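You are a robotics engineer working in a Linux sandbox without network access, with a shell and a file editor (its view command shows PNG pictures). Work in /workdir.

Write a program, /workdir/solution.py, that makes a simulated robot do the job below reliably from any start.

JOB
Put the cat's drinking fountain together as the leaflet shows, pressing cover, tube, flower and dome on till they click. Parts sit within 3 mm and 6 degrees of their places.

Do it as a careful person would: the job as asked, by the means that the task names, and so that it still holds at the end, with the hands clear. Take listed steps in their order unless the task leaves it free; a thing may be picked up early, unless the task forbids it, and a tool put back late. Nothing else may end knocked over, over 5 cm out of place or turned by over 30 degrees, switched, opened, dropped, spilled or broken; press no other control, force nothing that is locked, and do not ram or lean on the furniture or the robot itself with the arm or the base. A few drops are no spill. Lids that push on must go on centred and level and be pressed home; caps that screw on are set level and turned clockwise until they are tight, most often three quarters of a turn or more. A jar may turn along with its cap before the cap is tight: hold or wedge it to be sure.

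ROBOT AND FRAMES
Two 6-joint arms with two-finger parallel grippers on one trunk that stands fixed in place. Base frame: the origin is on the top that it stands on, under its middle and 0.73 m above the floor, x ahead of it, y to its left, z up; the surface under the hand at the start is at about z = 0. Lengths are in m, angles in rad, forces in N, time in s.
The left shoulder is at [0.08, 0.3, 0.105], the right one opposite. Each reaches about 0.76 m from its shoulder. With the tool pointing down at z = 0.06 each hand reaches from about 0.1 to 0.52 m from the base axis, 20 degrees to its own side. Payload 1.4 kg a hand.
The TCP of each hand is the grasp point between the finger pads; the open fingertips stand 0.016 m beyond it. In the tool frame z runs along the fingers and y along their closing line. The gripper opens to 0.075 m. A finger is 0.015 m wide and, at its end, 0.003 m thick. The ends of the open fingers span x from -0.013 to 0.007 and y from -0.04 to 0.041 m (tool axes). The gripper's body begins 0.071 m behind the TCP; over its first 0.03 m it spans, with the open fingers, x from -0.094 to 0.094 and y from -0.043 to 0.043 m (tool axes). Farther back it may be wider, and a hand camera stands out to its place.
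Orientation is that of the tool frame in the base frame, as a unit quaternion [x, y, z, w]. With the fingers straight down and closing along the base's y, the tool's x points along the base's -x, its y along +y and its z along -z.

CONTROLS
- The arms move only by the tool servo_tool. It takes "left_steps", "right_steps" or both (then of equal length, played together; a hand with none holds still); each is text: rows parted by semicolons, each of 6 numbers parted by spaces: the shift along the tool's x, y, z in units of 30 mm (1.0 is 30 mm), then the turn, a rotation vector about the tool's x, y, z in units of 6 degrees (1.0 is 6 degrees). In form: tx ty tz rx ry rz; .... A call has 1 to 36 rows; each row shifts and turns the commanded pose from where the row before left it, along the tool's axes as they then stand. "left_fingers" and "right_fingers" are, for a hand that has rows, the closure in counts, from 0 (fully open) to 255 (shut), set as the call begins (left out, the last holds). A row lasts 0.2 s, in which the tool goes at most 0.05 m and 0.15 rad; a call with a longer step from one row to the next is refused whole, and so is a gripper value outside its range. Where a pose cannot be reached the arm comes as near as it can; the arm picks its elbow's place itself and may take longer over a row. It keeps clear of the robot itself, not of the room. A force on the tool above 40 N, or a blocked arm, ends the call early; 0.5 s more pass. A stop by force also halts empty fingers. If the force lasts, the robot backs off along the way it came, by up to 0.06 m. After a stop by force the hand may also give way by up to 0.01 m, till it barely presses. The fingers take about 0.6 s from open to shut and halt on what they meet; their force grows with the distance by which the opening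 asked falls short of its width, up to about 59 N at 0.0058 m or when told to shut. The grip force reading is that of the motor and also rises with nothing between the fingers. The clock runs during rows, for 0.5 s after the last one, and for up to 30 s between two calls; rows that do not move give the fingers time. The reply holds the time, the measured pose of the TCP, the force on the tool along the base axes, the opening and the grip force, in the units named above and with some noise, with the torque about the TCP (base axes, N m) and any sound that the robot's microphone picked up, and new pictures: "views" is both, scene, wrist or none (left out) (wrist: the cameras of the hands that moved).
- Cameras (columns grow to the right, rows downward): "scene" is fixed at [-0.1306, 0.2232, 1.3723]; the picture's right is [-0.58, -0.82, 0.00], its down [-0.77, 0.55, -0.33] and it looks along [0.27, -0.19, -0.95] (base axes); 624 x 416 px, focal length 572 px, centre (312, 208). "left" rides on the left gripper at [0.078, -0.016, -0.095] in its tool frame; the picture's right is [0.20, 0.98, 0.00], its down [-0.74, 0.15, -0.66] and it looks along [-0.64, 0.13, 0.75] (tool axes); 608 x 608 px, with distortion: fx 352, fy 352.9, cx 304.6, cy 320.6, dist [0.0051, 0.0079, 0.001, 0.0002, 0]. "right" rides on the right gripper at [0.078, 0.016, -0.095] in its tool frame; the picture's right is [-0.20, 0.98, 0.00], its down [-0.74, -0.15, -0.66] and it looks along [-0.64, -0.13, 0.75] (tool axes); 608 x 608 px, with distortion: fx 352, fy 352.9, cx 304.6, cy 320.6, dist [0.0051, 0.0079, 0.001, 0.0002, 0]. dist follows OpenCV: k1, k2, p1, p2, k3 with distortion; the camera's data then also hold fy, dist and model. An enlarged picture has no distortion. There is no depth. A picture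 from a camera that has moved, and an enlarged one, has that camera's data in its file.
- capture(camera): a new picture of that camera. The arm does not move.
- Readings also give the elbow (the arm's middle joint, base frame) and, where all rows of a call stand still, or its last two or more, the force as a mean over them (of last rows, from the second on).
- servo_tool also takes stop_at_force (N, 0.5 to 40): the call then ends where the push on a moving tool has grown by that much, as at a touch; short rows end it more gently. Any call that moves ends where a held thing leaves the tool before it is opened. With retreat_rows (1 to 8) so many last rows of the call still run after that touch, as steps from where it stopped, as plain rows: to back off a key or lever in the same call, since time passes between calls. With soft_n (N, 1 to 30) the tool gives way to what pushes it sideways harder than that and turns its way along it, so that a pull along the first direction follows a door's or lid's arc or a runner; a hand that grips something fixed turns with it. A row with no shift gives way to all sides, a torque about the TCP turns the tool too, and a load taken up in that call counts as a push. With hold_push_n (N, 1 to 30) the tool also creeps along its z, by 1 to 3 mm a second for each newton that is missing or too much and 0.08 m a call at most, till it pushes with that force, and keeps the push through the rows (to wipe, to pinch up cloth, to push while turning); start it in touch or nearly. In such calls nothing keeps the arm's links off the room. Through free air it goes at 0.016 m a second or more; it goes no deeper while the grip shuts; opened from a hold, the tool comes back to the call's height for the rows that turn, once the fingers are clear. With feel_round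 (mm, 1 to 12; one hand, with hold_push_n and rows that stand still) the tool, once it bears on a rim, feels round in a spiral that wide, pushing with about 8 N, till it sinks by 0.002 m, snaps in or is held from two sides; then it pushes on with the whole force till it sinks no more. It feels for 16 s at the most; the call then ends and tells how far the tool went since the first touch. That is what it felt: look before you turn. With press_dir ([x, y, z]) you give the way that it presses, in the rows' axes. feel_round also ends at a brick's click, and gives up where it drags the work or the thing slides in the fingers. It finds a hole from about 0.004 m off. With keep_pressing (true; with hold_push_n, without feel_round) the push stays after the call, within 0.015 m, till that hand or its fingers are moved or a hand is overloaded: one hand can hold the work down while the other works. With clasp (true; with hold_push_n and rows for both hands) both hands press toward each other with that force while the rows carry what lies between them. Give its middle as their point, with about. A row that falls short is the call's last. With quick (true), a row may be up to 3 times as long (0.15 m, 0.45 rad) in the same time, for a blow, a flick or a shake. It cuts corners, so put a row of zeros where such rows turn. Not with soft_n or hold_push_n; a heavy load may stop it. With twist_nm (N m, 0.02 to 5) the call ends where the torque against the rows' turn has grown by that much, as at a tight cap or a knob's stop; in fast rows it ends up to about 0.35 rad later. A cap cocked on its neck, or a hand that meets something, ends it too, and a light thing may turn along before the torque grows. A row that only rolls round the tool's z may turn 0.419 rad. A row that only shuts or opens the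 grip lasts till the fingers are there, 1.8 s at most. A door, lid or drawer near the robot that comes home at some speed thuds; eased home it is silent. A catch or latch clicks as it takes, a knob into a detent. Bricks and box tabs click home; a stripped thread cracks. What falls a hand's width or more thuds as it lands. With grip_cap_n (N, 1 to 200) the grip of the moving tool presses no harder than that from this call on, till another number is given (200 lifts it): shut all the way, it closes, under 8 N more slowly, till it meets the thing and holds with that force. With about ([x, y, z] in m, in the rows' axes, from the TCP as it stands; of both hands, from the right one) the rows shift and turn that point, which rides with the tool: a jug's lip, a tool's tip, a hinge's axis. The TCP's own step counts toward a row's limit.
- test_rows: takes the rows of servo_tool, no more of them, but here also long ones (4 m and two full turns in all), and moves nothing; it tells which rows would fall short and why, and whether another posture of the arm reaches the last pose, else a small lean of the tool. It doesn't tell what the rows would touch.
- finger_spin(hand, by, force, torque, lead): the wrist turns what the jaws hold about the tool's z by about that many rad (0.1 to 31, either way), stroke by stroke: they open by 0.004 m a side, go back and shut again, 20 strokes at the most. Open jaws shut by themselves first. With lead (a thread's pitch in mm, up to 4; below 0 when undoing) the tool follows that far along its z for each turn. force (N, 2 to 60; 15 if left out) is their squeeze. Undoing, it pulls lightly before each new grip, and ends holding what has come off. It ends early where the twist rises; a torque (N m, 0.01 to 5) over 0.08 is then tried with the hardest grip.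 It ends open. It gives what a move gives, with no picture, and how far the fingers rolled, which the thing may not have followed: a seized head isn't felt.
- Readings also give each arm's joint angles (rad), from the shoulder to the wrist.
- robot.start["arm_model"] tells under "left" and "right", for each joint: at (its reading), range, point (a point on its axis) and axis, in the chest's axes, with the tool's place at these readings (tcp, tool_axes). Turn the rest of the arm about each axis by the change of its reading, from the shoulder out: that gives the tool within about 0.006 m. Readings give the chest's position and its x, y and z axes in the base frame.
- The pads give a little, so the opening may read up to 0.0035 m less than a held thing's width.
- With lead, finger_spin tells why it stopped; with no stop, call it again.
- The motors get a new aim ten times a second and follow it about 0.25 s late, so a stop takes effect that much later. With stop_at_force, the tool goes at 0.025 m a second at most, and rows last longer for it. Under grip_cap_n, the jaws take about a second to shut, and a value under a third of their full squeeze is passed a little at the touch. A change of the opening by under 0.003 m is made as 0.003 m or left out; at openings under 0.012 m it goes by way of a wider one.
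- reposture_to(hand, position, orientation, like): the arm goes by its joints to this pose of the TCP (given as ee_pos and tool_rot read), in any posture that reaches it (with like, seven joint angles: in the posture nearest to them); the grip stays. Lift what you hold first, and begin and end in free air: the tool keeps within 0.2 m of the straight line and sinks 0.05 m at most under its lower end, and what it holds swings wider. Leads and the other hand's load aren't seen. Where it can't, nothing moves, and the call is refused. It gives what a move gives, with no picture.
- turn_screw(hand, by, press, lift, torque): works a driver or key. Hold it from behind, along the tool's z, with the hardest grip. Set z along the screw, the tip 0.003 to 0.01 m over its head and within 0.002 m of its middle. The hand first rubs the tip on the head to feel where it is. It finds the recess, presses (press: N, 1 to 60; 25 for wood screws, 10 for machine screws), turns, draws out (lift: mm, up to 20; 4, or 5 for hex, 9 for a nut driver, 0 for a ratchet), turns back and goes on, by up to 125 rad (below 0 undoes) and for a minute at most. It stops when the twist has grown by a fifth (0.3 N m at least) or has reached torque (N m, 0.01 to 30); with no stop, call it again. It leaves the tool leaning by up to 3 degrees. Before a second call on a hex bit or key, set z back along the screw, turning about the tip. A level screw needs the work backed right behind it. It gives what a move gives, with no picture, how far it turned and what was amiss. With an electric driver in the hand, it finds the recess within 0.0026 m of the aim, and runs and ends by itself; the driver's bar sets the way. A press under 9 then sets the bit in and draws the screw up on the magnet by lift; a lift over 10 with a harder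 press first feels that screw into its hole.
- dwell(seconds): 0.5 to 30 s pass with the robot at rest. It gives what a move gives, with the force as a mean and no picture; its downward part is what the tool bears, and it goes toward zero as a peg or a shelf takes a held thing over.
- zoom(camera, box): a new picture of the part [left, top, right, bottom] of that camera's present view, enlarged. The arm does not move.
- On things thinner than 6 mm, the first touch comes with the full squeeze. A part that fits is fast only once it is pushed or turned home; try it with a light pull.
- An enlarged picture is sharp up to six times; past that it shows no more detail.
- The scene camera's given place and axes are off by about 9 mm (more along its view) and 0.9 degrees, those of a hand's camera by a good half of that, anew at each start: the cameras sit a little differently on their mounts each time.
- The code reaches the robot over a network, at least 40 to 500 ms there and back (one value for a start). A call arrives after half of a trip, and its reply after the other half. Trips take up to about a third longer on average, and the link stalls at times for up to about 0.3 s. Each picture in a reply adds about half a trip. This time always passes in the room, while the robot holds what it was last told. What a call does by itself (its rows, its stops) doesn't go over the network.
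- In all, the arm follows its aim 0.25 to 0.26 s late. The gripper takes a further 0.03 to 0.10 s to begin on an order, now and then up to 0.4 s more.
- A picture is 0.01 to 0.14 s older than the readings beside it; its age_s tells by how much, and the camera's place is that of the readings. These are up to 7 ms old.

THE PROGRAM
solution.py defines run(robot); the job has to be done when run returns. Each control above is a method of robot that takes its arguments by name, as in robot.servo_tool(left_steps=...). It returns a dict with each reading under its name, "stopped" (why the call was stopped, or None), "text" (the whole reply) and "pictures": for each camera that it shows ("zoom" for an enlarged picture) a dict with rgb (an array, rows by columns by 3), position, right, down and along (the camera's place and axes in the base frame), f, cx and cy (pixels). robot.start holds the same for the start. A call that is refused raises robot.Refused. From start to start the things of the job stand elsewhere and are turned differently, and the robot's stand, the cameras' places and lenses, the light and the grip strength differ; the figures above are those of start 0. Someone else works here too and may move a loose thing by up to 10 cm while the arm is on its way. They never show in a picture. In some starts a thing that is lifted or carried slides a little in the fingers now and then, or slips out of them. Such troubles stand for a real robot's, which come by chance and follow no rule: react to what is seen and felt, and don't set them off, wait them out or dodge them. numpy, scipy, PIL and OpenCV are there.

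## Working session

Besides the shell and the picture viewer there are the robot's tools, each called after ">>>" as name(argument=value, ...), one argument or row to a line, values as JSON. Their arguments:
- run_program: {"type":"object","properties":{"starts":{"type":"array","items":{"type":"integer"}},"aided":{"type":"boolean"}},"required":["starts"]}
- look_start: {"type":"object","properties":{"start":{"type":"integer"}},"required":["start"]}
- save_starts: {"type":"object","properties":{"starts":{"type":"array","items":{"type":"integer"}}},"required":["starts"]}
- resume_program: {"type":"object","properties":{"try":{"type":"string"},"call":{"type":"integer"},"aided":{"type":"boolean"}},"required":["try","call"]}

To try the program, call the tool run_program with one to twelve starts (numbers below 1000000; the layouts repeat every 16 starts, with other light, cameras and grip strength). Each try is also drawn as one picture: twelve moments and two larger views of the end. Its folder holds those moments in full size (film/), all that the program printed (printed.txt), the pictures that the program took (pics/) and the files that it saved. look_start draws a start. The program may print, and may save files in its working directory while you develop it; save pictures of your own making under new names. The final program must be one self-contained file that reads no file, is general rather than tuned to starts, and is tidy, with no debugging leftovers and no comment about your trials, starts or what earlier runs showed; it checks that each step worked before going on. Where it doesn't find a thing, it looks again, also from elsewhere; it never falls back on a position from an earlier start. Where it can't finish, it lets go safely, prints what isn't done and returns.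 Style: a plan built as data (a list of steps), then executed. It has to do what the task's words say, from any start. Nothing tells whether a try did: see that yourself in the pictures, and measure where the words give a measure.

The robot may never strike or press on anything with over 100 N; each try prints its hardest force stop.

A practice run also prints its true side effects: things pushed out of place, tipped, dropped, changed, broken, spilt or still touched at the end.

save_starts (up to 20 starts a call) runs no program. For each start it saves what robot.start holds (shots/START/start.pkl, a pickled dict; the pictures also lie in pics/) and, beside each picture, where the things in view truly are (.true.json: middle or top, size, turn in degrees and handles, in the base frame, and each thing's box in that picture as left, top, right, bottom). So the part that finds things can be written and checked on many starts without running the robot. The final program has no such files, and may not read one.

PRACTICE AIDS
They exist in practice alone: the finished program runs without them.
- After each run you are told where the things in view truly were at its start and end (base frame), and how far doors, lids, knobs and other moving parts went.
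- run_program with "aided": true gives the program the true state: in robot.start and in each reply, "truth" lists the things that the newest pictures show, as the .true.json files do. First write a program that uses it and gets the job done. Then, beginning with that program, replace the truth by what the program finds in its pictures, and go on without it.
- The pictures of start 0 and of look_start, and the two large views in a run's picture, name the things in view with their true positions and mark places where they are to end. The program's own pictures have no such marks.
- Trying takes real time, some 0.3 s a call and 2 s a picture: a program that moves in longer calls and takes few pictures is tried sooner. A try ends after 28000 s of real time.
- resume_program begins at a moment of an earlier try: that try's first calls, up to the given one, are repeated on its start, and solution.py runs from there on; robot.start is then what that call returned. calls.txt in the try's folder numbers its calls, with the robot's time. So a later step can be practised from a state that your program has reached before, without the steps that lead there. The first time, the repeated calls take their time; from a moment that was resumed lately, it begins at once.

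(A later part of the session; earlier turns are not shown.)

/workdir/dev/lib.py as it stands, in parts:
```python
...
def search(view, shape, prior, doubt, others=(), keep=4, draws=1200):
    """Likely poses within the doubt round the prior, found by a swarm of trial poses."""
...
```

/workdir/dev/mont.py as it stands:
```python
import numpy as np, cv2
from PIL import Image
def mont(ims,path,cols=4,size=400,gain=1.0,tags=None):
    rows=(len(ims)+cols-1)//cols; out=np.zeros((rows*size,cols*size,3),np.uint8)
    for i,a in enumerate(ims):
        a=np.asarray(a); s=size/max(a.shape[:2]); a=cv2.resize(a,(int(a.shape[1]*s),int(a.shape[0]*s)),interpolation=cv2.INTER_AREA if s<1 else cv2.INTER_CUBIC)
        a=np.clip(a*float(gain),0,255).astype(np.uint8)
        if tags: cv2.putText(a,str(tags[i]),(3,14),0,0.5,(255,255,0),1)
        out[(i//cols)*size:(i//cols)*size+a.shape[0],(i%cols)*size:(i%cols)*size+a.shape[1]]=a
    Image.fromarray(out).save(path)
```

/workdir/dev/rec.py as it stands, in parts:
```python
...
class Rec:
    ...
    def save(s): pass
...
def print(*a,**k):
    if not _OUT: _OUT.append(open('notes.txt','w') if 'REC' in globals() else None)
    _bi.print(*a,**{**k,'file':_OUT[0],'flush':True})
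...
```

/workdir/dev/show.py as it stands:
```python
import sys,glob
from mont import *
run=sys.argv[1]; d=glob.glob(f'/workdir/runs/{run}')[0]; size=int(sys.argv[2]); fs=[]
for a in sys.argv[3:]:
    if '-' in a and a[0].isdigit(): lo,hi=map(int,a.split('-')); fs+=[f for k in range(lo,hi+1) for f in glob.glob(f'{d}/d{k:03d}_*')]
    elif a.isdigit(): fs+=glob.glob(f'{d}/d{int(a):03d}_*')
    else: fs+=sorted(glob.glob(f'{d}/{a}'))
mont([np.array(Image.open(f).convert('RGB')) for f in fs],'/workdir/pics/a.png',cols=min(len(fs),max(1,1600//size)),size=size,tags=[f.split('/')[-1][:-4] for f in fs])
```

```bash
cd /workdir; for s in 99 101; do echo "=== $s"; sed -n '/STEP cover/,/STEP foam/p' runs/038_start$s/notes.txt | grep -v -E "^pic" | cut -c1-150; done
```

```text
=== 99
#190 t358 STEP cover True real 1376 cpu 64 rss 376
   truth [([0.375, -0.016, 0.055], 0)]
CHECKPOINT cover call 190
#197 t374 inspect foam ring sup 0.93 n279 err[ 0.9 -0.6  0.4] tilt 0.4/0 pic 29
#202 t383 take foam ring sup 0.92 n295 err[ 1.4 -2.4 -0.1] tilt 0.4/0 pic 30 [ 0.3 -1.7 -0.6  0.2  0.6 -0. ]
#206 t391 reached [ 0.3 -0.9  0.1 -0.1  0.1  0.1]
#207 t393 gap 0.0563
#209 t394 grip foam ring sup 0.61 n265 err[ 1.1  0.3 -2.2] tilt 1.4/0 pic 31 [-2.3 -1.   2.7 -0.4 -1.3  0. ]
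#214 t407 grip foam ring sup 0.60 n257 err[0.  0.6 0.1] tilt 0.6/1 pic 32 [-0.4  0.3 -0.9 -0.   0.1 -0.1]
#219 t418 compare l pic 33 0.72/103 0.81/183 [-0.8 -0.2 -2.4] [ 0.5 -1.8  0.1 -1.   1.4  0. ]
#220 t418 compare r pic 34 0.60/258 0.77/161 [ 2.5  0.2 -1.6] [ 2.6  0.1 -1.9 -0.  -0.1 -0. ]
#220 t418 measure [ 0.4 -1.   0.5 -0.5  0.6 -0. ] to home [ 1.  -0.7 55.1 -0.2  0.2 -0.1]
#226 t433 compare l pic 35 0.74/107 0.77/120 [-0.8 -0.4 -2.6] [ 0.5 -3.3 -1.2 -1.1  1.3  0. ]
#227 t433 compare r pic 36 0.60/265 0.67/143 [ 2.2  0.2 -1.7] [ 2.3 -0.8 -2.9 -0.  -0.1 -0. ]
#227 t433 measure [-0.3 -1.  -0.9 -0.1  0.1 -0. ] to home [ 1.7  1.  45.8  2.5 -2.8  0.2]
#227 t433 miss [ 0.5  1.3  2.5  0.1 -0.1  0. ]
#234 t450 compare l pic 37 0.76/106 0.74/145 [-0.9 -0.4 -2.5] [ 0.8 -2.9 -0.4 -1.1  1.3  0. ]
#235 t450 compare r pic 38 0.63/259 0.75/139 [ 2.7 -0.5 -1.3] [ 2.9 -0.5 -1.9  0.1 -0.3 -0. ]
#235 t450 measure [ 0.4  0.2  0.7 -0.  -0.1 -0. ] to home [ 3.9  2.8 49.6  2.7 -3.   0.3]
#235 t450 miss [-1.7 -0.5 -1.5 -0.2  0.1  0. ]
#242 t468 compare l pic 39 0.76/105 0.73/132 [-1.  -0.6 -2.5] [ 0.7 -3.6 -0.5 -1.1  1.3 -0. ]
#243 t468 compare r pic 40 0.59/265 0.69/149 [ 2.5 -0.5 -1.2] [ 2.4 -1.2 -1.5 -0.  -0.1 -0. ]
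#243 t468 measure [-0.1 -0.4  0.1 -0.   0.   0. ] to home [ 1.4  1.7 48.1  2.4 -2.8 -0. ]
#243 t468 miss [ 0.8  0.6  0.2  0.1 -0.1  0. ]
#250 t485 compare l pic 41 0.77/107 0.75/145 [-1.1 -0.5 -2.4] [-0.1 -2.4 -0.4 -1.2  1.2 -0. ]
#251 t485 compare r pic 42 0.60/265 0.80/149 [ 2.   0.2 -1. ] [ 1.9 -0.2 -1.4 -0.1 -0.2 -0. ]
#251 t485 measure [-0.6  0.9  0.1 -0.1 -0.  -0. ] to home [ 2.   5.6 51.3  2.9 -3.2 -0.2]
#251 t485 miss [ 0.2 -3.3 -3.2 -0.3  0.3  0. ]
#252 t490 entered [ 1.1  3.7 19.1 -0.1 -0.1 -0.1] [-0.9, 0.0, 0.5]
#253 t490 compare l pic 43 0.61/86 0.28/21 [-0.9 -1.3  1.4] [ 0.1 -7.3  0.3 -8.  -3.4 -0.1]
#254 t490 compare r pic 44 0.26/240 0.75/221 [ 1.3  0.3 -1.1] [-0.5 -2.5 -2.9 -2.9 -4.2 -0.1]
#255 t490 grip foam ring sup 0.26 n269 err[ 0.3 -0.3  1.4] tilt 5.1/11 pic 45 [ 4.4 -0.4 -0.   4.8 -0.1 -1.1]
foam ring: the foam ring has slipped out of the fingers
#263 t506 inspect basin sup 0.52 n372 err[ 1.2 -1.4 -0.1] tilt 0.5/0 pic 46
#263 t506 fountain [-0.7  0.6 -0. ]
#275 t525 suspect foam ring sup 0.66 n175 err[ 59.  -62.  -85.4] tilt 97.0/27 pic
#281 t540 doubtful foam ring sup 0.09 n240 err[ 64.1  38.7 -48.5] tilt 94.3/19 pic
#281 t540 inspect foam ring sup 0.20 n117 err[ 76.6  15.8 -56.8] tilt 87.7/19 pic 47
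#281 t540 suspect foam ring sup 0.27 n179 err[ 26.8 101.2 -57.1] tilt 95.8/19 pic
#287 t565 doubtful foam ring sup 0.03 n110 err[ 32.5  56.6 -73.8] tilt 98.5/27 pic
#287 t565 inspect foam ring sup 0.21 n233 err[ 54.9  34.2 -68.7] tilt 92.8/27 pic 48
#287 t565 suspect foam ring sup 0.10 n75 err[ 57.7 128.6 -68.8] tilt 95.4/27 pic
#293 t578 doubtful foam ring sup 0.49 n128 err[ 36.2  88.6 -79.6] tilt 96.0/27 pic
#293 t578 inspect foam ring sup 0.61 n179 err[ 36.2  88.6 -80. ] tilt 84.0/27 pic 49
#299 t610 take foam ring sup 0.00 n0 err[-22.  114.2  19.7] tilt 83.4/165 pic 50 [-2.2  1.7 -1.4  0.  -0.7 -0.3]
foam ring: the foam ring is no longer where it was
#305 t622 inspect basin sup 0.63 n399 err[-0.6  0.3  0.2] tilt 0.5/0 pic 51
#305 t622 fountain [-2.6  2.3  0. ]
#311 t628 inspect foam ring sup 0.64 n172 err[-20.2 112.4  20.7] tilt 83.0/165 pic 52
#319 t651 take foam ring sup 0.00 n0 err[-20.2 112.4  20.7] tilt 83.0/165 pic 53 [0. 0. 0. 0. 0. 0.]
foam ring: the foam ring is no longer where it was
#319 t651 STEP foam ring False real 2340 cpu 126 rss 376
=== 101
#174 t283 STEP cover True real 1247 cpu 63 rss 379
   truth [([0.375, -0.015, 0.055], 0)]
CHECKPOINT cover call 174
#180 t295 inspect foam ring sup 0.92 n287 err[-1.1 -0.1  1.5] tilt 0.7/0 pic 27
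#185 t304 take foam ring sup 0.92 n295 err[-0.1  0.5  1.6] tilt 0.0/0 pic 28 [ 1.1  0.7  0.1  0.6 -0.3 -0. ]
#187 t308 reached [-0.2 -0.9 -0.2 -0.   0.1  0. ]
#188 t309   !! stopped in row 2 (right hand): the held thing left the tool; the commanded pose is now the measured one None
#189 t310 gap 0.0542
foam ring: the fingers did not close on the foam ring
#197 t325 inspect basin sup 0.62 n416 err[0.6 0.2 0.5] tilt 0.1/0 pic 29
#197 t325 fountain [ 0.8 -0.5  0. ]
#203 t336 inspect foam ring sup 0.93 n292 err[ 0.6 -1.2  1.8] tilt 0.6/0 pic 30
#208 t346 take foam ring sup 0.91 n297 err[0.6 0.7 1.3] tilt 0.5/0 pic 31 [ 0.   1.7 -0.5 -0.6 -0.5  0. ]
#212 t354 reached [ 0.1  0.3  0.9 -0.  -0.   0. ]
#213 t355   !! stopped in row 1 (right hand): the held thing left the tool; the commanded pose is now the measured one None
#214 t357 gap 0.0542
foam ring: the fingers did not close on the foam ring
#222 t372 inspect basin sup 0.61 n375 err[-0.2 -0.2 -0.1] tilt 0.4/0 pic 32
#222 t372 fountain [-0.2 -0.7 -0. ]
#229 t388 inspect foam ring sup 0.92 n293 err[ 1.2 -1.   1.8] tilt 0.6/0 pic 33
#237 t405 take foam ring sup 0.90 n293 err[ 1.9 -0.5  1.3] tilt 0.4/0 pic 34 [ 0.7  0.5 -0.5 -0.5 -0.5  0. ]
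#242 t413 reached [ 0.2  1.2 -0.9  0.1  0.1  0.3]
#243 t415   !! stopped in row 3 (left hand): the held thing left the tool; the commanded pose is now the measured one None
#244 t416 gap 0.0561
#246 t417 grip foam ring sup 0.60 n262 err[ 1.6 -2.4  1. ] tilt 0.4/0 pic 35 [-0.2  1.5  2.5  0.2 -0.2 -0. ]
#249 t422 grip foam ring sup 0.65 n264 err[ 3.1 -1.6 -1. ] tilt 1.6/1 pic 36 [-1.5 -0.   1.4 -0.2 -1.   0.1]
#254 t428 compare r pic 37 0.88/102 0.84/151 [-0.7  1.5 -2.2] [-2.2  3.2  0.6  1.3  1.6  0. ]
#255 t428 compare l pic 38 0.64/264 0.71/156 [-1.3  0.4 -0.8] [-0.9  0.5 -1.   0.   0.1  0. ]
#255 t428 measure [-2.8  2.   1.3  0.6  0.7  0. ] to home [-2.1  2.2 49.9  0.5  0.5 -0.1]
#258 t434 compare r pic 39 0.88/107 0.85/147 [-0.6  1.7 -2.3] [-2.8  3.6  0.   1.5  1.6 -0. ]
#259 t434 compare l pic 40 0.64/264 0.69/148 [-1.8  0.9 -0.9] [-1.7  0.7 -0.9  0.2  0.1  0. ]
#259 t434 measure [-0.7  0.1 -0.1  0.1  0.1  0. ] to home [ 1.6 -1.6 48.6 -2.5 -2.6  0.1]
#259 t434 miss [ 0.3 -0.4 -0.6 -0.  -0.  -0. ]
#260 t438 entered [-0.5  0.3 17.9  0.3  0.3 -0. ] [-1.0, 0.8, 0.6]
#261 t438 compare r pic 41 0.73/71 0.31/16 [-2.1 -0.2 -2.2] [-3.1  0.8  0.1 -3.6 -2.7 -0. ]
#262 t438 compare l pic 42 0.70/250 0.80/268 [-1.7  0.6 -1. ] [-0.3 -0.7 -1.3 -5.2 -4.3 -0. ]
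#263 t438 grip foam ring sup 0.63 n280 err[ 3.3 -1.5 -1.2] tilt 7.3/6 pic 43 [-1.7  0.2  0.6  0.  -6.7 -0. ]
#263 t438 measure [ 1.4 -1.2 -1.6 -0.6 -0.7 -0. ] to home [ 2.2 -2.2 15.9 -5.5 -4.6 -0. ]
#265 t442 set [ 0.4 -0.4 -1.1 -0.2  0.2 -0. ] [-3.7, 2.5, 1.6]
#269 t446 compare l pic 44 0.17/162 0.22/345 [-1.3  3.2 -2.4] [-0.1 -1.3 -2.5  0.1  4.3  0. ]
#272 t452 compare l pic 45 0.19/223 0.21/368 [-1.8  1.3 -4.5] [-1.5 -0.1 -3.5 -1.8  1.8 -0. ]
#275 t459 compare l pic 46 0.17/176 0.18/289 [-0.1  1.6 -5.1] [-0.2  1.5 -0.4  1.4  0.8  0. ]
foam ring: the foam ring does not sit in its place
#275 t459 STEP foam ring False real 1762 cpu 79 rss 379
```

```bash
cd /workdir/dev; python show.py 038_start99 400 31 33 34 43 44 45 && cp ../pics/a.png ../pics/b.png; python show.py 038_start101 400 37 38 41 42 43 44 45 46; python - <<'E'
from PIL import Image
a=Image.open('/workdir/pics/b.png');b=Image.open('/workdir/pics/a.png')
c=Image.new('RGB',(1600,a.height+b.height));c.paste(a,(0,0));c.paste(b,(0,a.height));c.save('/workdir/pics/a.png')
E
```

```text
(no output)
```

View /workdir/pics/a.png

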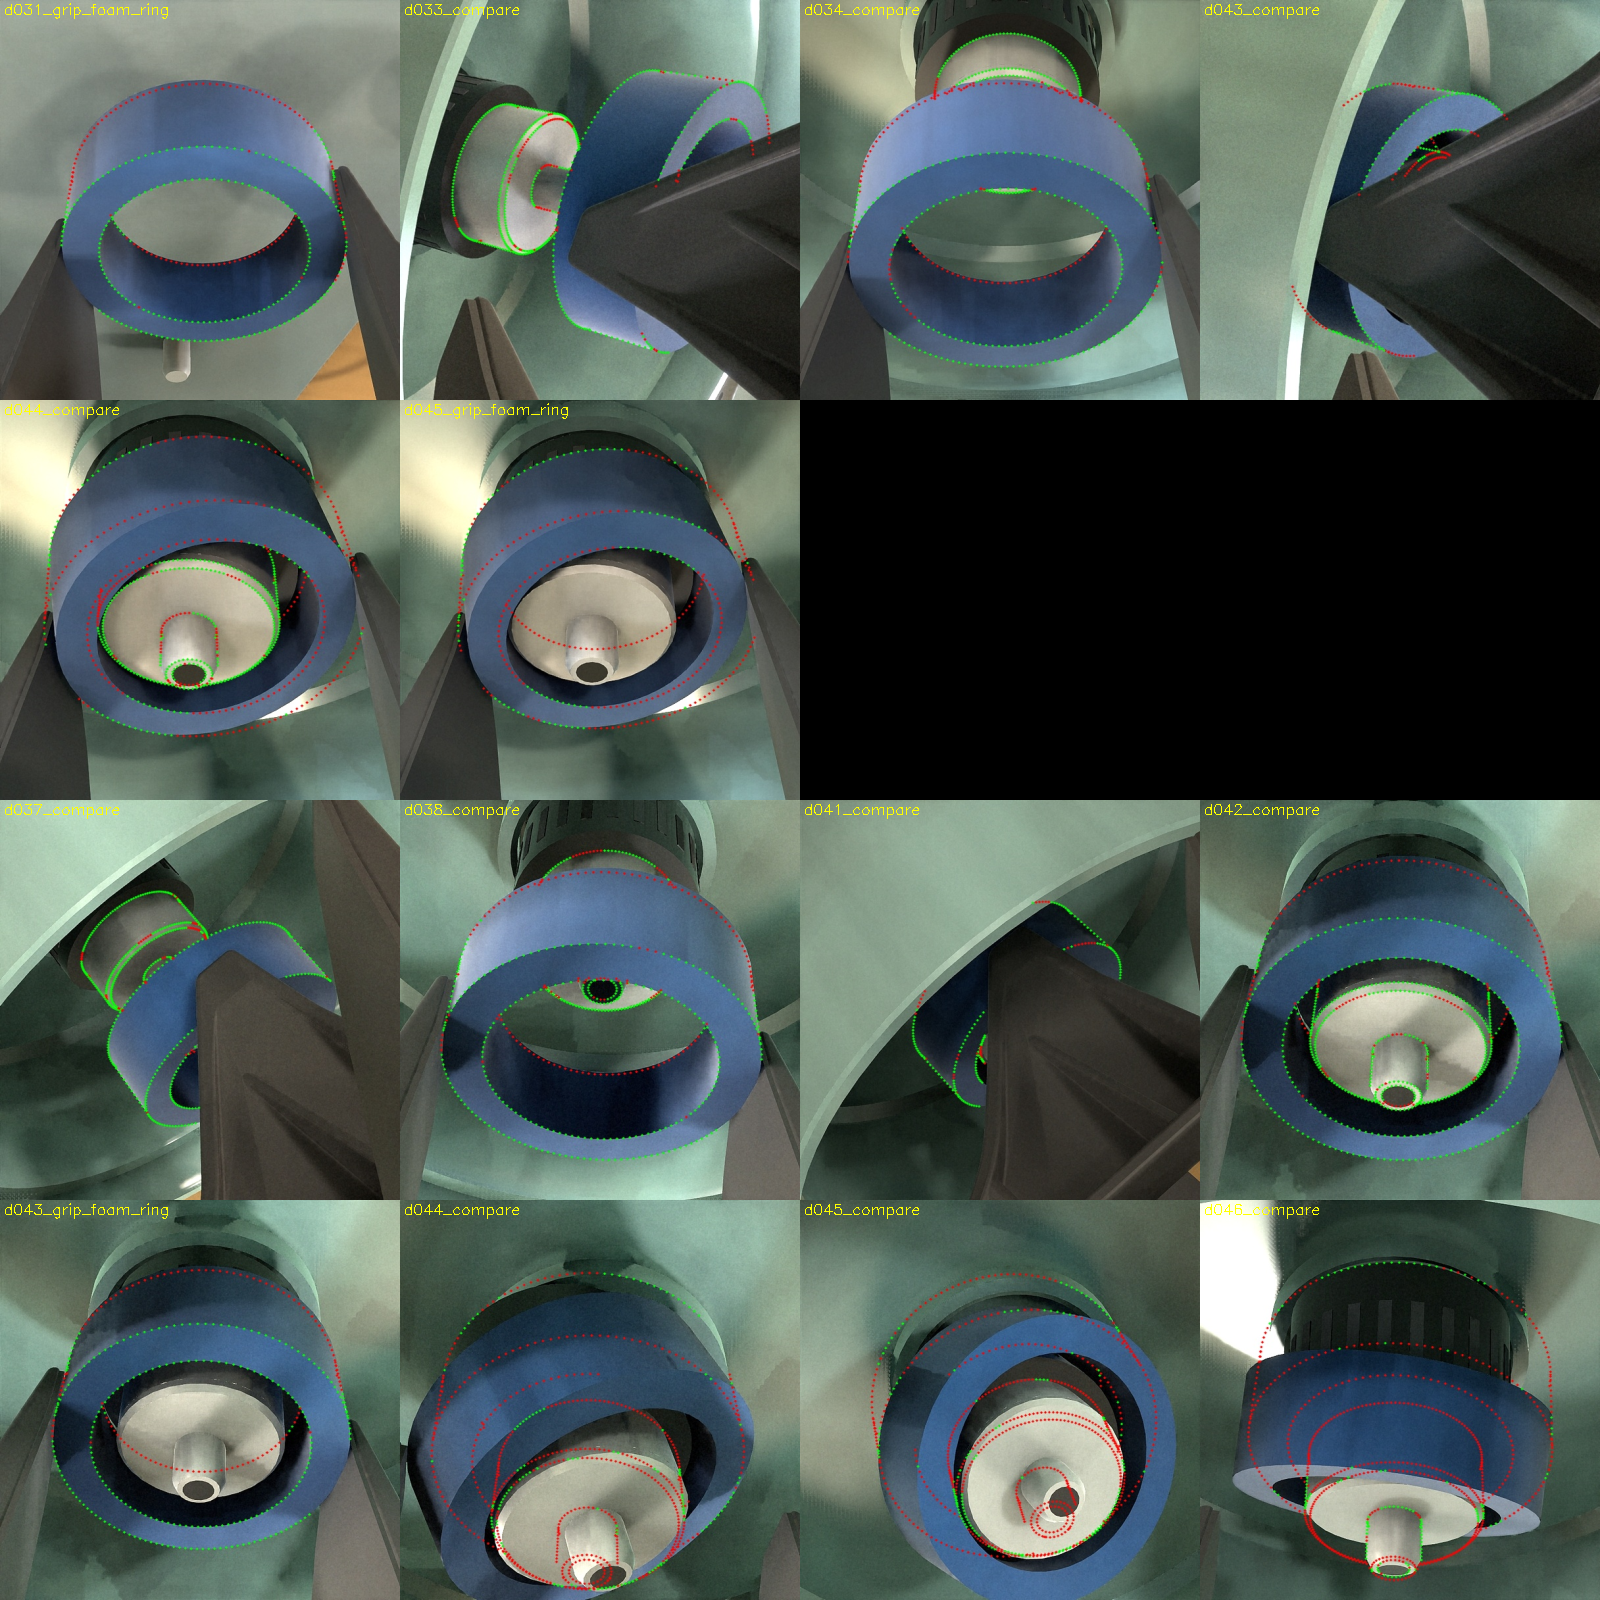

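```bash
cd /workdir; grep -h -E "^[a-z ]+: |!! stopped|!! [a-zA-Z]+ thud|thud" runs/03[58]_start*/notes.txt | sed -E 's/^#[0-9]+ t[0-9]+ //; s/row [0-9]+/row N/' | cut -c1-150 | sort | uniq -c | sort -rn; grep -E "left the tool|thud" runs/03[58]_start*/notes.txt | cut -c1-110; cat src/10_shape.py src/25_fit.py
```

```text
     11 flower: the left arm's push ended early (stopped in row N (left hand): the arm was blocked; the commanded pose is now the measured one)
     11   !! stopped in row N (left hand): the arm was blocked; the commanded pose is now the measured one None
      7   !! stopped in row N (right hand): the held thing left the tool; the commanded pose is now the measured one None
      6 tube: there is no way to get a better grip on the tube
      6 pump: the right arm finds no free way
      5 foam ring: the fingers did not close on the foam ring
      3 tube: the tube and its seat cannot be seen
      3 tube: the fingers did not close on the tube
      3 dome: the dome is no longer where it was
      3 dome: the dome cannot be reached
      3   !! stopped in row N (left hand): the held thing left the tool; the commanded pose is now the measured one None
      2 pump: the right arm's move ended early (None)
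      2 pump: the pump and its seat cannot be seen
      2 plate: the plate does not sit in its place
      2 foam ring: the left arm's push ended early (None)
      2 foam ring: the left arm cannot reach where it should go
      2 foam ring: the foam ring is no longer where it was
      2 foam ring: the foam ring has slipped out of the fingers
      2 dome: the dome and its seat cannot be seen
      1 second filter: the fingers did not close on the filter
      1 pump: the pump is no longer where it was
      1 pump: the left arm's move ended early (stopped in row N (left hand): the held thing left the tool; the commanded pose is now the measured one)
      1 pump: the fingers did not close on the pump
      1 foam ring: the foam ring does not sit in its place
      1 flower: the left arm's move ended early (None)
      1 flower: the flower does not go onto its seat
      1 dome: the right arm's move ended early (None)
      1   !! stopped in row N (left hand): the force on the tool passed its limit at 40 N (the readings are from after the stop); the commanded pose is now th
runs/035_start100/notes.txt:#238 t462   !! stopped in row 1 (right hand): the held thing left the tool; the co
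runs/035_start100/notes.txt:#257 t490   !! stopped in row 2 (right hand): the held thing left the tool; the co
runs/035_start100/notes.txt:#279 t539   !! stopped in row 3 (left hand): the held thing left the tool; the com
runs/035_start102/notes.txt:#111 t219   !! stopped in row 2 (left hand): the held thing left the tool; the com
runs/035_start102/notes.txt:pump: the left arm's move ended early (stopped in row 2 (left hand): the held thin
runs/035_start102/notes.txt:#287 t590   !! stopped in row 3 (right hand): the held thing left the tool; the co
runs/038_start101/notes.txt:#188 t309   !! stopped in row 2 (right hand): the held thing left the tool; the co
runs/038_start101/notes.txt:#213 t355   !! stopped in row 1 (right hand): the held thing left the tool; the co
runs/038_start101/notes.txt:#243 t415   !! stopped in row 3 (left hand): the held thing left the tool; the com
runs/038_start96/notes.txt:#220 t398   !! stopped in row 3 (right hand): the held thing left the tool; the com
runs/038_start98/notes.txt:#228 t401   !! stopped in row 3 (right hand): the held thing left the tool; the com

# ---------------------------------------------------------------- shapes of things

def along(line, spacing):
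    """Evenly spaced points of a chain of straight pieces, each followed by its tangent."""
    pieces = np.diff(line, axis=0)
    ends = np.r_[0, np.cumsum(np.linalg.norm(pieces, axis=1))]
    count = max(2, int(ends[-1] / spacing))
    at = (np.arange(count) + 0.5) / count * ends[-1]
    piece = np.searchsorted(ends, at) - 1
    tangents = unit(pieces)[piece]
    return np.c_[line[piece] + tangents * (at - ends[piece])[:, None], tangents]


def around(radius, z, spacing):
    """Evenly spaced points of a level circle, each followed by its tangent."""
    a = np.linspace(0, 2 * np.pi, max(24, int(2 * np.pi * radius / spacing)), endpoint=False)
    return np.c_[polar(radius, a), 0 * a + z, polar(1, a + np.pi / 2), 0 * a]


class Raster:
    """A filled polygon (mm), a little shrunk, for quick inside tests."""
    CELL = 0.2

    def __init__(self, polygon):
        self.low = polygon.min(0) - 1
        size = ((polygon.max(0) + 1 - self.low) / self.CELL).astype(int) + 1
        cells = np.zeros(size[::-1], np.uint8)
        cv2.fillPoly(cells, [np.round((polygon - self.low) / self.CELL).astype(np.int32)], 1)
        self.cells = cv2.erode(cells, np.ones((5, 5), np.uint8)).astype(bool)

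    def holds(self, a, b):
        column = np.clip((a - self.low[0]) / self.CELL + 0.5, 0, self.cells.shape[1] - 1)
        row = np.clip((b - self.low[1]) / self.CELL + 0.5, 0, self.cells.shape[0] - 1)
        return self.cells[row.astype(int), column.astype(int)]


class Shape:
    """A rigid thing, given in mm, with its origin under its middle and z up.

    profile: closed outline (radius, z) of the turned body; faint: the indices of its corners
    that show no edge; slabs: upright prisms (polygon, bottom, top); marks: further lines;
    fold: how often the shape repeats in a full turn (0: it is round).
    """

    def __init__(self, profile=(), faint=(), slabs=(), marks=(), fold=0, either_end=False):
        self.fold = fold
        self.profile = np.array(profile, float).reshape(-1, 2)
        self.rings = [p for i, p in enumerate(self.profile) if p[0] > 0 and i not in faint]
        self.body = None
        if len(self.profile):
            self.body = Raster(np.where(self.profile == 0, [-1, 0], self.profile))
        self.slabs = [(Raster(np.array(p, float)), low, top) for p, low, top in slabs]
        self.lines = [np.array(mark, float) for mark in marks]
        for polygon, low, top in slabs:
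            loop = np.vstack([polygon, polygon[:1]])
            self.lines += [np.c_[loop, np.full(len(loop), z)] for z in (low, top)]
            sides = unit(np.diff(loop, axis=0))
            sharp = np.sum(sides * np.roll(sides, 1, 0), 1) < 0.5
            self.lines += [np.array([[*p, low], [*p, top]]) for p in loop[:-1][sharp]]
        corners = [around(r, z, 100)[:, :3] for r, z in self.profile] + self.lines
        self.corners = np.vstack(corners) * MM
        self.radius = np.linalg.norm(self.corners[:, :2], axis=1).max()
        self.height = self.corners[:, 2].max()
        self.flips = [np.eye(4)] + [frame(self.height * Z, turn(np.pi * X))] * either_end
        self.spacing = np.clip(self.radius / MM / 22, 0.7, 6)
        self.fixed_edges = np.vstack([along(line, self.spacing) for line in self.lines]
                                     + [around(r, z, self.spacing) for r, z in self.rings])
        self.skin = self._skin(min(3.0, 2 * self.spacing)) * MM

    def _skin(self, spacing):
        """Points all over its surface."""
        points = [self.fixed_edges[:, :3]]
        if self.body:
            outline = along(np.vstack([self.profile, self.profile[:1]]), spacing)
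            points += [around(r, z, spacing)[:, :3] for r, z in outline[:, :2]]
        for raster, low, top in self.slabs:
            cells = np.argwhere(raster.cells[::15, ::15])[:, ::-1] * 15 * raster.CELL + raster.low
            points += [np.c_[cells, np.full(len(cells), z)] for z in (low, top)]
        return np.vstack(points)

    def edges(self, eye):
        """Points and tangents of all edges and of the outlines as seen from eye."""
        eye = eye / MM
        edges = [self.fixed_edges]
        for (r0, z0), (r1, z1) in zip(self.profile, np.roll(self.profile, -1, 0)):
            if z1 - z0 < 1.4 or r0 == 0:
                continue
            cosine = (r0 + (r1 - r0) / (z1 - z0) * (eye[2] - z0)) / (np.hypot(*eye[:2]) + 1e-9)
            if abs(cosine) < 1:
                for a in np.arctan2(eye[1], eye[0]) + np.arccos(cosine) * np.array([-1, 1]):
                    side = np.array([[*polar(r0, a), z0], [*polar(r1, a), z1]])
                    edges.append(along(side, self.spacing))
        edges = np.vstack(edges)
        return edges[:, :3] * MM, edges[:, 3:]

    def holds(self, points):
        x, y, z = np.moveaxis(points / MM, -1, 0)
        inside = self.body.holds(np.hypot(x, y), z) if self.body else np.zeros(x.shape, bool)
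        for raster, low, top in self.slabs:
            level = (z > low + 0.2) & (z < top - 0.2)
            inside[level] |= raster.holds(x[level], y[level])
        return inside

    def hides(self, points, eye):
        """Which of the points lie behind this shape as seen from eye (all in its own frame)."""
        rays = eye - points
        with np.errstate(divide="ignore", invalid="ignore"):
            a = (self.corners.min(0) - points) / rays
            b = (self.corners.max(0) - points) / rays
        first = np.clip(np.nanmax(np.minimum(a, b), 1), 0, 1)
        last = np.clip(np.nanmin(np.maximum(a, b), 1), 0, 1)
        near = last > first
        shares = first[near, None] + (last - first)[near, None] * np.linspace(0, 1, 64)
        hidden = np.zeros(len(points), bool)
        hidden[near] = self.holds(points[near, None] + shares[..., None] * rays[near, None]).any(1)
        return hidden


class Block:
    """A convex body, given by its corners in mm."""

    def __init__(self, corners):
        self.hull = ConvexHull(np.array(corners) * MM)
        self.faces = np.unique(self.hull.equations.round(6), axis=0)

    def distance(self, points):
        return (points @ self.faces[:, :3].T + self.faces[:, 3]).max(-1)

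    def skin(self, spacing):
        """Points all over its surface."""
        points = []
        for corners in self.hull.points[self.hull.simplices]:
            n = int(np.ptp(corners, axis=0).max() / spacing) + 1
            shares = np.array([(i, j, n - i - j) for i in range(n + 1) for j in range(n + 1 - i)])
            points.append(shares @ corners / n)
        points = np.vstack([self.hull.points, *points])
        return points[np.unique(np.round(points / spacing), axis=0, return_index=True)[1]]

    def hides(self, points, eye):
        outside = points @ self.faces[:, :3].T + self.faces[:, 3]
        change = (eye - points) @ self.faces[:, :3].T
        shares = -outside / np.where(np.abs(change) < 1e-12, 1e-12, change)
        first = np.where(change < 0, shares, 0).max(1, initial=0)
        return first < np.where(change >= 0, shares, 1).min(1, initial=1)


def box(xs, ys, zs):
    return Block([(x, y, z) for x in xs for y in ys for z in zs])


def post(radius, bottom, top):
    ring = np.c_[polar(radius, np.arange(12) * 30 * DEG), np.zeros(12)]
    return Block(np.vstack([ring + bottom, ring + top]))


def surround(shape, pose, margin):
    """Points that mark out a thing with some room round it."""
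    sides = margin * np.vstack([np.eye(3), -np.eye(3)])
    return (carry(pose, shape.corners)[:, None] + sides).reshape(-1, 3)


@dataclass
class Fit:
    pose: np.ndarray
    support: float          # the share of the expected edges that the pictures show
    count: int              # how many edge points were expected in view
    doubt: np.ndarray       # covariance of the pose


def doubt_of(shift, tilt, spin=0.0, axes=np.eye(3), pivot=(0, 0, 0)):
    """The covariance of a pose: it may shift along the room's axes, and tilt and spin about
    its own, round a point of its own."""
    spreads = np.r_[np.broadcast_to(shift, 3), np.broadcast_to(tilt, 2), spin] + 2e-5
    effect = np.eye(6)
    effect[:3, 3:], effect[3:, 3:] = np.cross(axes @ pivot, axes.T).T, axes
    return effect @ np.diag(spreads ** 2) @ effect.T


def doubt_along(axes, shifts, turns, lever=(0, 0, 0)):
    """The covariance of a pose that may shift along the given axes, and turn about them round
    a point at the end of the lever."""
    effect = np.kron(np.eye(2), axes)
    effect[:3, 3:] = np.cross(lever, axes.T).T
    return effect @ np.diag(np.r_[shifts, turns] ** 2) @ effect.T


def root(matrix):
    """The symmetric square root of a covariance or of its inverse."""
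    values, vectors = np.linalg.eigh(matrix)
    return vectors * np.sqrt(np.maximum(values, 0)) @ vectors.T


def grain(view, pose):
    """How many pixels a model's edge may be off: one, or more where the picture is very fine."""
    return max(1.0, 0.13 * MM * view.f / np.linalg.norm(pose[:3, 3] - view.eye))


def edge_terms(view, points, tangents, pose):
    """Offsets and distances of model edges from the picture's, in grains; their slopes by the
    pose; and how much each point counts, which is less where its edge is seen end on."""
    placed, tangents = carry(pose, points), tangents @ pose[:3, :3].T
    offsets, distance, slope = (term / grain(view, pose) for term in view.match(placed, tangents))
    counts = 1 - np.sum(tangents * unit(placed - view.eye), 1) ** 2
    return offsets, distance, np.c_[slope, np.cross(placed - pose[:3, 3], slope)], counts


def refine(views, shape, pose, prior, doubt, others=(), reach=5.0):
    """Pulls the model's edges onto the nearest edges of the pictures."""
    belief = np.linalg.inv(doubt)
    for k, width in enumerate(np.r_[np.geomspace(reach, 1.5, 7), 1.5, 1.5]):
        if k % 4 == 0:
            edges = [view.visible_edges(shape, pose, others) for view in views]
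            if sum(len(points) for points, _ in edges) < 12:
                return Fit(pose, 0.0, 0, doubt)
        terms = [edge_terms(view, *seen, pose) for view, seen in zip(views, edges) if len(seen[0])]
        offsets, distance, slope, counts = map(np.concatenate, zip(*terms))
        weights = counts * np.maximum(1 - (distance / width) ** 2, 0) ** 2
        weights *= min(1, 60 / (weights.sum() + 1)) / (0.3 * width) ** 2
        knowledge = belief + slope.T @ (slope * weights[:, None])
        pull = slope.T @ (weights * offsets) + belief @ between(pose, prior)
        pose = nudged(pose, np.linalg.solve(knowledge, pull))
    support = np.sum(counts * np.exp(-0.5 * distance ** 2)) / (counts.sum() + 5)
    return Fit(pose, float(support), counts.sum(), np.linalg.inv(knowledge))


def search(view, shape, prior, doubt, others=(), keep=4, draws=1200):
    """Likely poses within the doubt round the prior, found by a swarm of trial poses."""
    random = np.random.default_rng(0)
    points, tangents = view.visible_edges(shape, prior, others)
    if len(points) < 12:
        return []
    _, _, slope, counts = edge_terms(view, points, tangents, prior)
    chosen = np.argsort(random.exponential(size=len(counts)) / (counts + 1e-6))[:130]
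    points, tangents, slope = points[chosen], tangents[chosen], slope[chosen]
    sensitivity, belief = slope.T @ slope / len(points), np.linalg.inv(doubt)
    normals = view.edge_normals(carry(prior, points), tangents @ prior[:3, :3].T)
    bins = np.round(np.arctan2(normals[:, 1], normals[:, 0]) / np.pi * View.BINS).astype(int) % View.BINS
    arms, pixel = points @ prior[:3, :3].T, grain(view, prior)
    steps = random.standard_normal((draws, 6)) @ root(doubt)
    widest = np.clip(np.sqrt(np.trace(sensitivity @ doubt)) / 3, 2.5, 14)
    for width in np.geomspace(widest, 1.8, 5):
        turns = Rotation.from_rotvec(steps[:, 3:]).as_matrix()
        pixels = view.project(arms @ turns.transpose(0, 2, 1) + (prior[:3, 3] + steps[:, :3])[:, None])
        columns, rows = np.moveaxis(np.clip(pixels + 0.5, 0, view.size - 1).astype(int), -1, 0)
        scores = np.mean(np.exp(-0.5 * (view.gaps[bins, rows, columns] / (4 * width * pixel)) ** 2), 1)
        scores -= 0.004 * np.sum(steps @ belief * steps, 1)
        best = steps[np.argsort(-scores)[:draws // 12]]
        jitter = root(np.linalg.inv(sensitivity / (0.4 * width) ** 2 + 4 * belief))
        steps = np.repeat(best, 12, 0)
        steps = np.vstack([best, steps + random.standard_normal(steps.shape) @ jitter])
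    found = []
    for step in best:
        if all((step - other) @ sensitivity @ (step - other) > 2.5 ** 2 for other in found):
            found.append(step)
    return [nudged(prior, step) for step in found[:keep]]


def locate(views, shape, prior, doubt, others=(), keep=4):
    """The best fit of a shape within the doubt round the prior; the first view leads."""
    starts = search(views[0], shape, prior, doubt, others, keep) or [prior]
    fits = [refine(views, shape, start, prior, doubt, others) for start in starts]
    belief = np.linalg.inv(doubt)

    def merit(fit):
        step = between(prior, fit.pose)
        return fit.support - 0.004 * step @ belief @ step
    return max(fits, key=merit)


def fuse(prior, doubt, fits):
    """The pose that agrees best with several independent fits."""
    weights = [np.linalg.inv(fit.doubt) for fit in fits]
    knowledge = np.linalg.inv(doubt) + sum(weights)
    pull = sum((weight @ between(prior, fit.pose) for weight, fit in zip(weights, fits)), np.zeros(6))
    return nudged(prior, np.linalg.solve(knowledge, pull)), np.linalg.inv(knowledge)
```

```bash
cd /workdir; sed -n '/#10[0-9] /,/#15[0-9] /p' runs/035_start102/notes.txt | head -30 | cut -c1-170; grep -B3 -A3 "#287" runs/035_start102/notes.txt | cut -c1-170; echo; echo SLIDES; grep -h " grip " runs/03[58]_start*/notes.txt | python -c "
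import sys,re
for l in sys.stdin:
    m=re.search(r'pic \d+ \[(.*)\]',l)
    if m:
        v=[float(x) for x in m[1].split()]
        if (sum(x*x for x in v[:3])**.5>5 or abs(v[4])>6) and 'dome' not in l: print(l.strip()[:150])
"; echo; for s in 96 101; do sed -n '/STEP tube/,/STEP plate/p' runs/035_start$s/notes.txt | grep -E "STEP|entered|set |check|^[a-z ]+: |refer|meeting" | cut -c1-140; done
```

```text
#101 t206 compare r pic 7 0.41/238 0.41/59 [-5.   0.9  0.6] [ 1.   2.2 -2.4  1.   0.1  0. ]
#102 t206 compare l pic 8 0.62/298 0.42/46 [ 0.6  0.9 -2.1] [ 0.7  1.  -2.2 -0.1  0.  -0. ]
#102 t206 measure [ 0.6  0.6 -0.6  0.1 -0.   0. ] to home [ 1.3  0.1 11.  -0.4 -0.6  0. ]
#102 t206 miss [-0.5 -1.   1.  -0.2  0.1 -0. ]
#104 t210 compare r pic 9 0.40/236 0.43/60 [-5.3  0.8  0.5] [ 0.5  1.6 -1.3  1.1  0.9 -0. ]
#105 t210 compare l pic 10 0.61/298 0.41/47 [ 1.   1.4 -2.2] [ 1.   1.3 -1.8 -0.  -0.1  0. ]
#105 t210 measure [ 0.3  0.2  0.  -0.1 -0.1 -0. ] to home [ 1.3 -0.7 12.1 -0.8 -0.5 -0.1]
#105 t210 miss [-0.5 -0.1 -0.1  0.2 -0.1 -0. ]
#106 t213 entered [-0.1  0.6  1.8  0.2  0.4 -0.1] [-2.6, 3.7, -0.2]
#107 t213 compare r pic 11 0.34/193 0.38/55 [-6.3 -3.2  4. ] [-0.3 -3.1  3.2  0.7  0.5 -0. ]
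#108 t213 compare l pic 12 0.62/297 0.45/44 [ 0.9  1.1 -1.5] [ 1.2  1.1 -1.1  0.  -0.  -0. ]
#108 t213 measure [ 0.3 -0.3  0.5 -0.1 -0.   0. ] to home [ 0.2  0.3  2.3  0.1  0.3 -0.1]
#109 t216 set [-0.4 -0.1  0.1 -0.1  0.3 -0. ] [4.2, -3.4, 3.7]
#111 t219   !! stopped in row 2 (left hand): the held thing left the tool; the commanded pose is now the measured one None
pump: the left arm's move ended early (stopped in row 2 (left hand): the held thing left the tool; the commanded pose is now the measured one)
#117 t231 inspect pump sup 0.56 n288 err[0.  1.7 0.4] tilt 0.1/0 pic 13
#124 t260 take pump sup 0.56 n381 err[-0.1 -1.6  1.9] tilt 0.6/0 pic 14 [-0.2 -3.2  1.5  0.3  0.4  0. ]
#129 t268 reached [-0.1  0.4  1.7  0.2 -0.1  0.1]
#130 t271 gap 0.041
#132 t273 grip pump sup 0.59 n355 err[ 1.2 -0.5  1.7] tilt 0.8/1 pic 15 [-1.7 -0.4 -0.6  0.3 -0.3 -0. ]
#135 t276 grip pump sup 0.67 n355 err[ 0.6 -0.9  2.2] tilt 0.7/1 pic 16 [-0.2  0.2 -0.1 -0.1 -0.2 -0. ]
#139 t284 compare l pic 17 0.62/227 0.50/80 [ 1.1  2.7 -1.2] [-3.3  1.  -1.4 -0.6  0.5  0. ]
#140 t284 compare r pic 18 0.65/353 0.46/44 [-3.5  1.  -1.1] [-3.6  1.1 -1.2 -0.  -0.   0. ]
#140 t284 measure [-3.5  1.1 -1.2 -0.3  0.2  0. ] to home [-3.5  1.2  8.9 -0.4  0.5  0.1]
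#143 t290 compare l pic 19 0.57/227 0.54/84 [ 1.1  2.7 -1.1] [-3.7  1.  -1.7 -0.6  0.4 -0. ]
#144 t290 compare r pic 20 0.71/354 0.51/52 [-3.6  1.2 -1.2] [-4.1  1.1 -1.4 -0.  -0.1 -0. ]
#144 t290 measure [-0.4 -0.  -0.2 -0.  -0.  -0. ] to home [ 0.8  0.7 11.4  0.7 -0.6 -0.1]
#144 t290 miss [ 0.   0.1  0.7 -0.1  0.   0. ]
#145 t293 entered [-0.1 -0.5  3.3 -0.1  0.1 -0.1] [-3.8, -3.1, -1.2]
#146 t293 compare l pic 21 0.59/226 0.51/81 [ 0.9  2.7 -1.1] [-4.   1.5 -0.7 -0.4  0.4  0. ]
#276 t569 inspect foam ring sup 0.91 n298 err[-0.   1.1  0. ] tilt 0.1/0 pic 56
#281 t579 take foam ring sup 0.90 n300 err[-0.  -0.1 -0.2] tilt 0.1/0 pic 57 [ 0.  -1.2 -0.2  0.1  0.  -0. ]
#286 t589 reached [-0.7 -0.5  0.3  0.1 -0.   0. ]
#287 t590   !! stopped in row 3 (right hand): the held thing left the tool; the commanded pose is now the measured one None
#287 t590 gap 0.056
#289 t592 grip foam ring sup 0.60 n267 err[ 2.3  0.5 -1.6] tilt 2.1/1 pic 58 [-1.6 -0.4  1.9 -0.2 -1.6  0. ]
#294 t611 grip foam ring sup 0.61 n263 err[ 1.2  2.6 -1.6] tilt 1.2/1 pic 59 [ 0.4  0.   0.5  0.1  0.1 -0. ]
#299 t624 compare l pic 60 0.71/101 0.79/166 [-2.3 -0.9 -2.7] [-6.3 -1.   0.4 -1.8  1.8  0. ]

SLIDES
#320 t600 grip foam ring sup 0.62 n281 err[ 1.8 -2.4  0.3] tilt 13.5/11 pic 60 [ -2.5  -1.    4.3   3.2 -13.9   0.3]
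#273 t537 grip foam ring sup 0.35 n300 err[-1.7  0.5 16.4] tilt 11.2/12 pic 46 [ 4.1  0.   5.7 -0.6  1.4 -0. ]
#273 t537 grip foam ring sup 0.87 n319 err[ 1.6  0.7 -0.9] tilt 12.1/12 pic 47 [ 3.2  0.1 23.4 -0.1  0.4 -0. ]
#276 t544 grip foam ring sup 0.09 n334 err[220.4 212.3  63.1] tilt 5.1/12 pic 49 [ 7.6  0.5  5.9 -1.2 -4.6 -0.4]
#276 t544 grip foam ring sup 0.09 n331 err[220.1 213.4  65.4] tilt 2.8/12 pic 50 [ 9.3  0.7  3.8 -1.5 -2.  -0.3]
#1425 t2670 grip flower sup 0.27 n294 err[ 2.4 -2.6 -4.7] tilt 16.6/42 pic 341 [-11.9  -0.1   4.7  -0.  -16.2   0.4]
#1425 t2670 grip flower sup 0.72 n354 err[-0.6 -0.6  0.5] tilt 42.5/42 pic 342 [-15.6  -0.5  -2.7   0.2 -42.1   1.4]
#165 t369 grip pump sup 0.23 n351 err[-0.4 -7.2  5.4] tilt 1.4/2 pic 10 [ 5.7 -1.  -7.5 -2.7  1.3  0.7]
#165 t369 grip pump sup 0.22 n337 err[ -4.  -10.1   8.3] tilt 5.1/2 pic 11 [ 10.9  -1.5 -11.4   0.7   6.1   0.2]
#263 t438 grip foam ring sup 0.63 n280 err[ 3.3 -1.5 -1.2] tilt 7.3/6 pic 43 [-1.7  0.2  0.6  0.  -6.7 -0. ]
#262 t454 grip tube sup 0.32 n135 err[-4.6 -4.1  2.8] tilt 73.5/90 pic 49 [-7.8  2.4  7.1 -1.  16.5 -3.3]
#405 t854 grip tube sup 0.68 n127 err[ 0.4 -0.9 -1.1] tilt 55.7/55 pic 66 [-5.6 -0.9 -1.2  0.4 -0.2 -0.1]

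#529 t1028 STEP tube True real 2256 cpu 224 rss 355
#580 t1141 entered [ 0.1  0.1 52.7  0.3  0.3  0.1] [-2.5, 1.1, -2.4]
#583 t1145 set [-1.8  1.6 -0.6  0.3  0.3 -0. ] [-2.1, 2.1, 0.4]
#586 t1148 check [-1.   1.3  1.3 -0.5 -0.1  1.5]
#586 t1148 STEP dish True real 2513 cpu 237 rss 355
#637 t1246 entered [ 0.3 -1.  19.5 -0.5 -1.1 -0.3] [-2.2, 3.6, 3.8]
#643 t1253 entered [ 0.5 -1.8 19.8 -1.1 -0.7  0. ] [-6.9, 7.1, 3.0]
#664 t1290 entered [-0.8  1.1  3.5  0.7  0.8 -0.4] [-2.4, 1.6, -1.4]
#668 t1294 set [ 0.2 -0.3  0.2 -0.1 -0.1  0. ] [0.1, -0.8, 2.8]
#671 t1296 check [ 1.8  0.7 -0.2  0.6  0.5 -0.5]
#671 t1296 STEP first filter True real 2912 cpu 248 rss 355
second filter: the fingers did not close on the filter
#758 t1468 entered [-0.6 -0.8  7.9 -0.7  0.4  0.2] [1.9, 0.9, 0.8]
#762 t1472 set [ 0.2 -0.5  0.2  0.  -0.1  0.1] [-2.5, -0.9, 1.9]
#765 t1475 check [-2.9  0.7  3.8  1.7  0.8  0.7]
#766 t1475 check [0.2 0.3 0.  1.1 1.  0.6]
#766 t1475 STEP second filter True real 3387 cpu 258 rss 355
#768 t1475 refer 2 [-0.2  0.3  0.1  0.1 -0.2  0. ]
#813 t1574 entered [-0.5  0.1 23.8 -0.4  0.7  0. ] [-3.8, -2.3, -3.0]
#816 t1578 set [-1.   0.  -1.5 -0.1  0.3 -0.1] [1.0, 2.4, 2.4]
#820 t1581 check [ 0.2 -0.8 -3.5 -0.5  0.1  0. ]
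#826 t1592 check [ 0.1 -0.6 -3.2 -0.1  0.1  0. ]
plate: the plate does not sit in its place
#828 t1592 refer 2 [ 0.1 -0.7 -1.5 -1.2 -0.4 -0. ]
#872 t1674 entered [-0.1  1.9 25.5 -0.3  0.4  0.1] [-2.1, -1.3, -3.0]
#875 t1677 set [ 1.1 -0.3  1.2 -0.3  0.2  0. ] [3.2, 3.3, 4.1]
#880 t1681 check [ 1.  -0.2 -2.  -0.6 -0.1 -0. ]
#880 t1681 STEP plate True real 3941 cpu 277 rss 355
#338 t626 STEP tube True real 1537 cpu 139 rss 364
#375 t719 entered [ 0.4 -1.1 53.8  0.2  0.2 -0. ] [-1.5, 1.6, 0.2]
#378 t723 set [ 1.5 -0.6  0.5 -0.2 -0.3  0. ] [-1.0, 0.5, 1.9]
#381 t726 check [-1.5  0.5  0.6 -0.2 -0.1  1.3]
#381 t726 STEP dish True real 1804 cpu 166 rss 364
#420 t794 entered [ 0.6  0.7 19.9  0.3 -0.9 -0. ] [-4.3, -2.8, 4.2]
#434 t812 entered [ 0.4  1.1 19.8  0.3 -0.9  0.1] [-5.5, -5.1, 3.4]
#441 t821 entered [ 0.5  1.5 20.3  0.9 -0.6  0.3] [-5.0, -3.0, 3.3]
#448 t830 entered [-1.   0.6  5.1 -0.6  0.7  0.3] [-3.8, -3.7, -1.8]
#452 t833 set [ 0.1  1.3  1.4  0.2 -0.2  0. ] [4.1, 3.7, 5.0]
#455 t837 check [-0.8  1.5  1.6  1.9 -0.7  0.9]
#455 t837 STEP first filter True real 2139 cpu 177 rss 364
#525 t954 entered [-0.7  0.   3.6  0.4  0.7 -0.1] [-2.9, 1.8, -1.3]
#529 t957 set [ 0.5 -0.8  1.   0.1 -0.3  0. ] [-4.9, 3.6, 1.5]
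#532 t960 check [-0.5 -0.9  2.1 -0.7 -0.2 -1.2]
#532 t960 STEP second filter True real 2463 cpu 187 rss 364
#534 t960 refer 2 [ 0.2  0.5 -0.5  0.3 -0.1 -0. ]
#578 t1047 entered [ 1.1 -0.4 27.2 -0.1  0.7 -0.2] [-3.2, -3.3, -1.7]
#598 t1086 entered [ 0.5 -0.  30.5 -0.2 -0.7 -0. ] [-3.3, -3.6, -0.9]
#615 t1117 entered [ 0.1 -0.1 28.2  0.1  0.4 -0. ] [-0.6, -1.1, -0.4]
#626 t1134 entered [ 1.4  1.  21.6 -0.8  0.8 -0.2] [-2.6, -2.5, -2.7]
#629 t1137 set [ 1.4  0.4 -0.   0.   0.1 -0.1] [2.7, 2.6, 3.7]
#633 t1141 check [-0.1 -0.3 -2.7  0.2 -0.1 -0. ]
#634 t1141 check [-0.1 -0.4 -2.8 -0.  -0.1 -0. ]
#637 t1148 check [-0.2 -0.3 -2.6 -0.1 -0.1 -0. ]
#642 t1170 check [-0.1 -0.2 -2.6 -0.  -0.1 -0. ]
plate: the plate does not sit in its place
#646 t1178 refer 2 [-0.2 -0.1 -1.8 -0.1  0.  -0. ]
#688 t1261 entered [ 0.5 -0.4 22.3  0.7  0.7  0. ] [-4.8, 3.7, -3.6]
#691 t1264 set [ 0.7 -0.7  1.6 -0.1 -0.2 -0.1] [-2.8, 1.7, 1.4]
#695 t1268 check [ 0.1 -0.4 -1.  -0.2 -0.2  0. ]
#695 t1268 STEP plate True real 3266 cpu 223 rss 364
```

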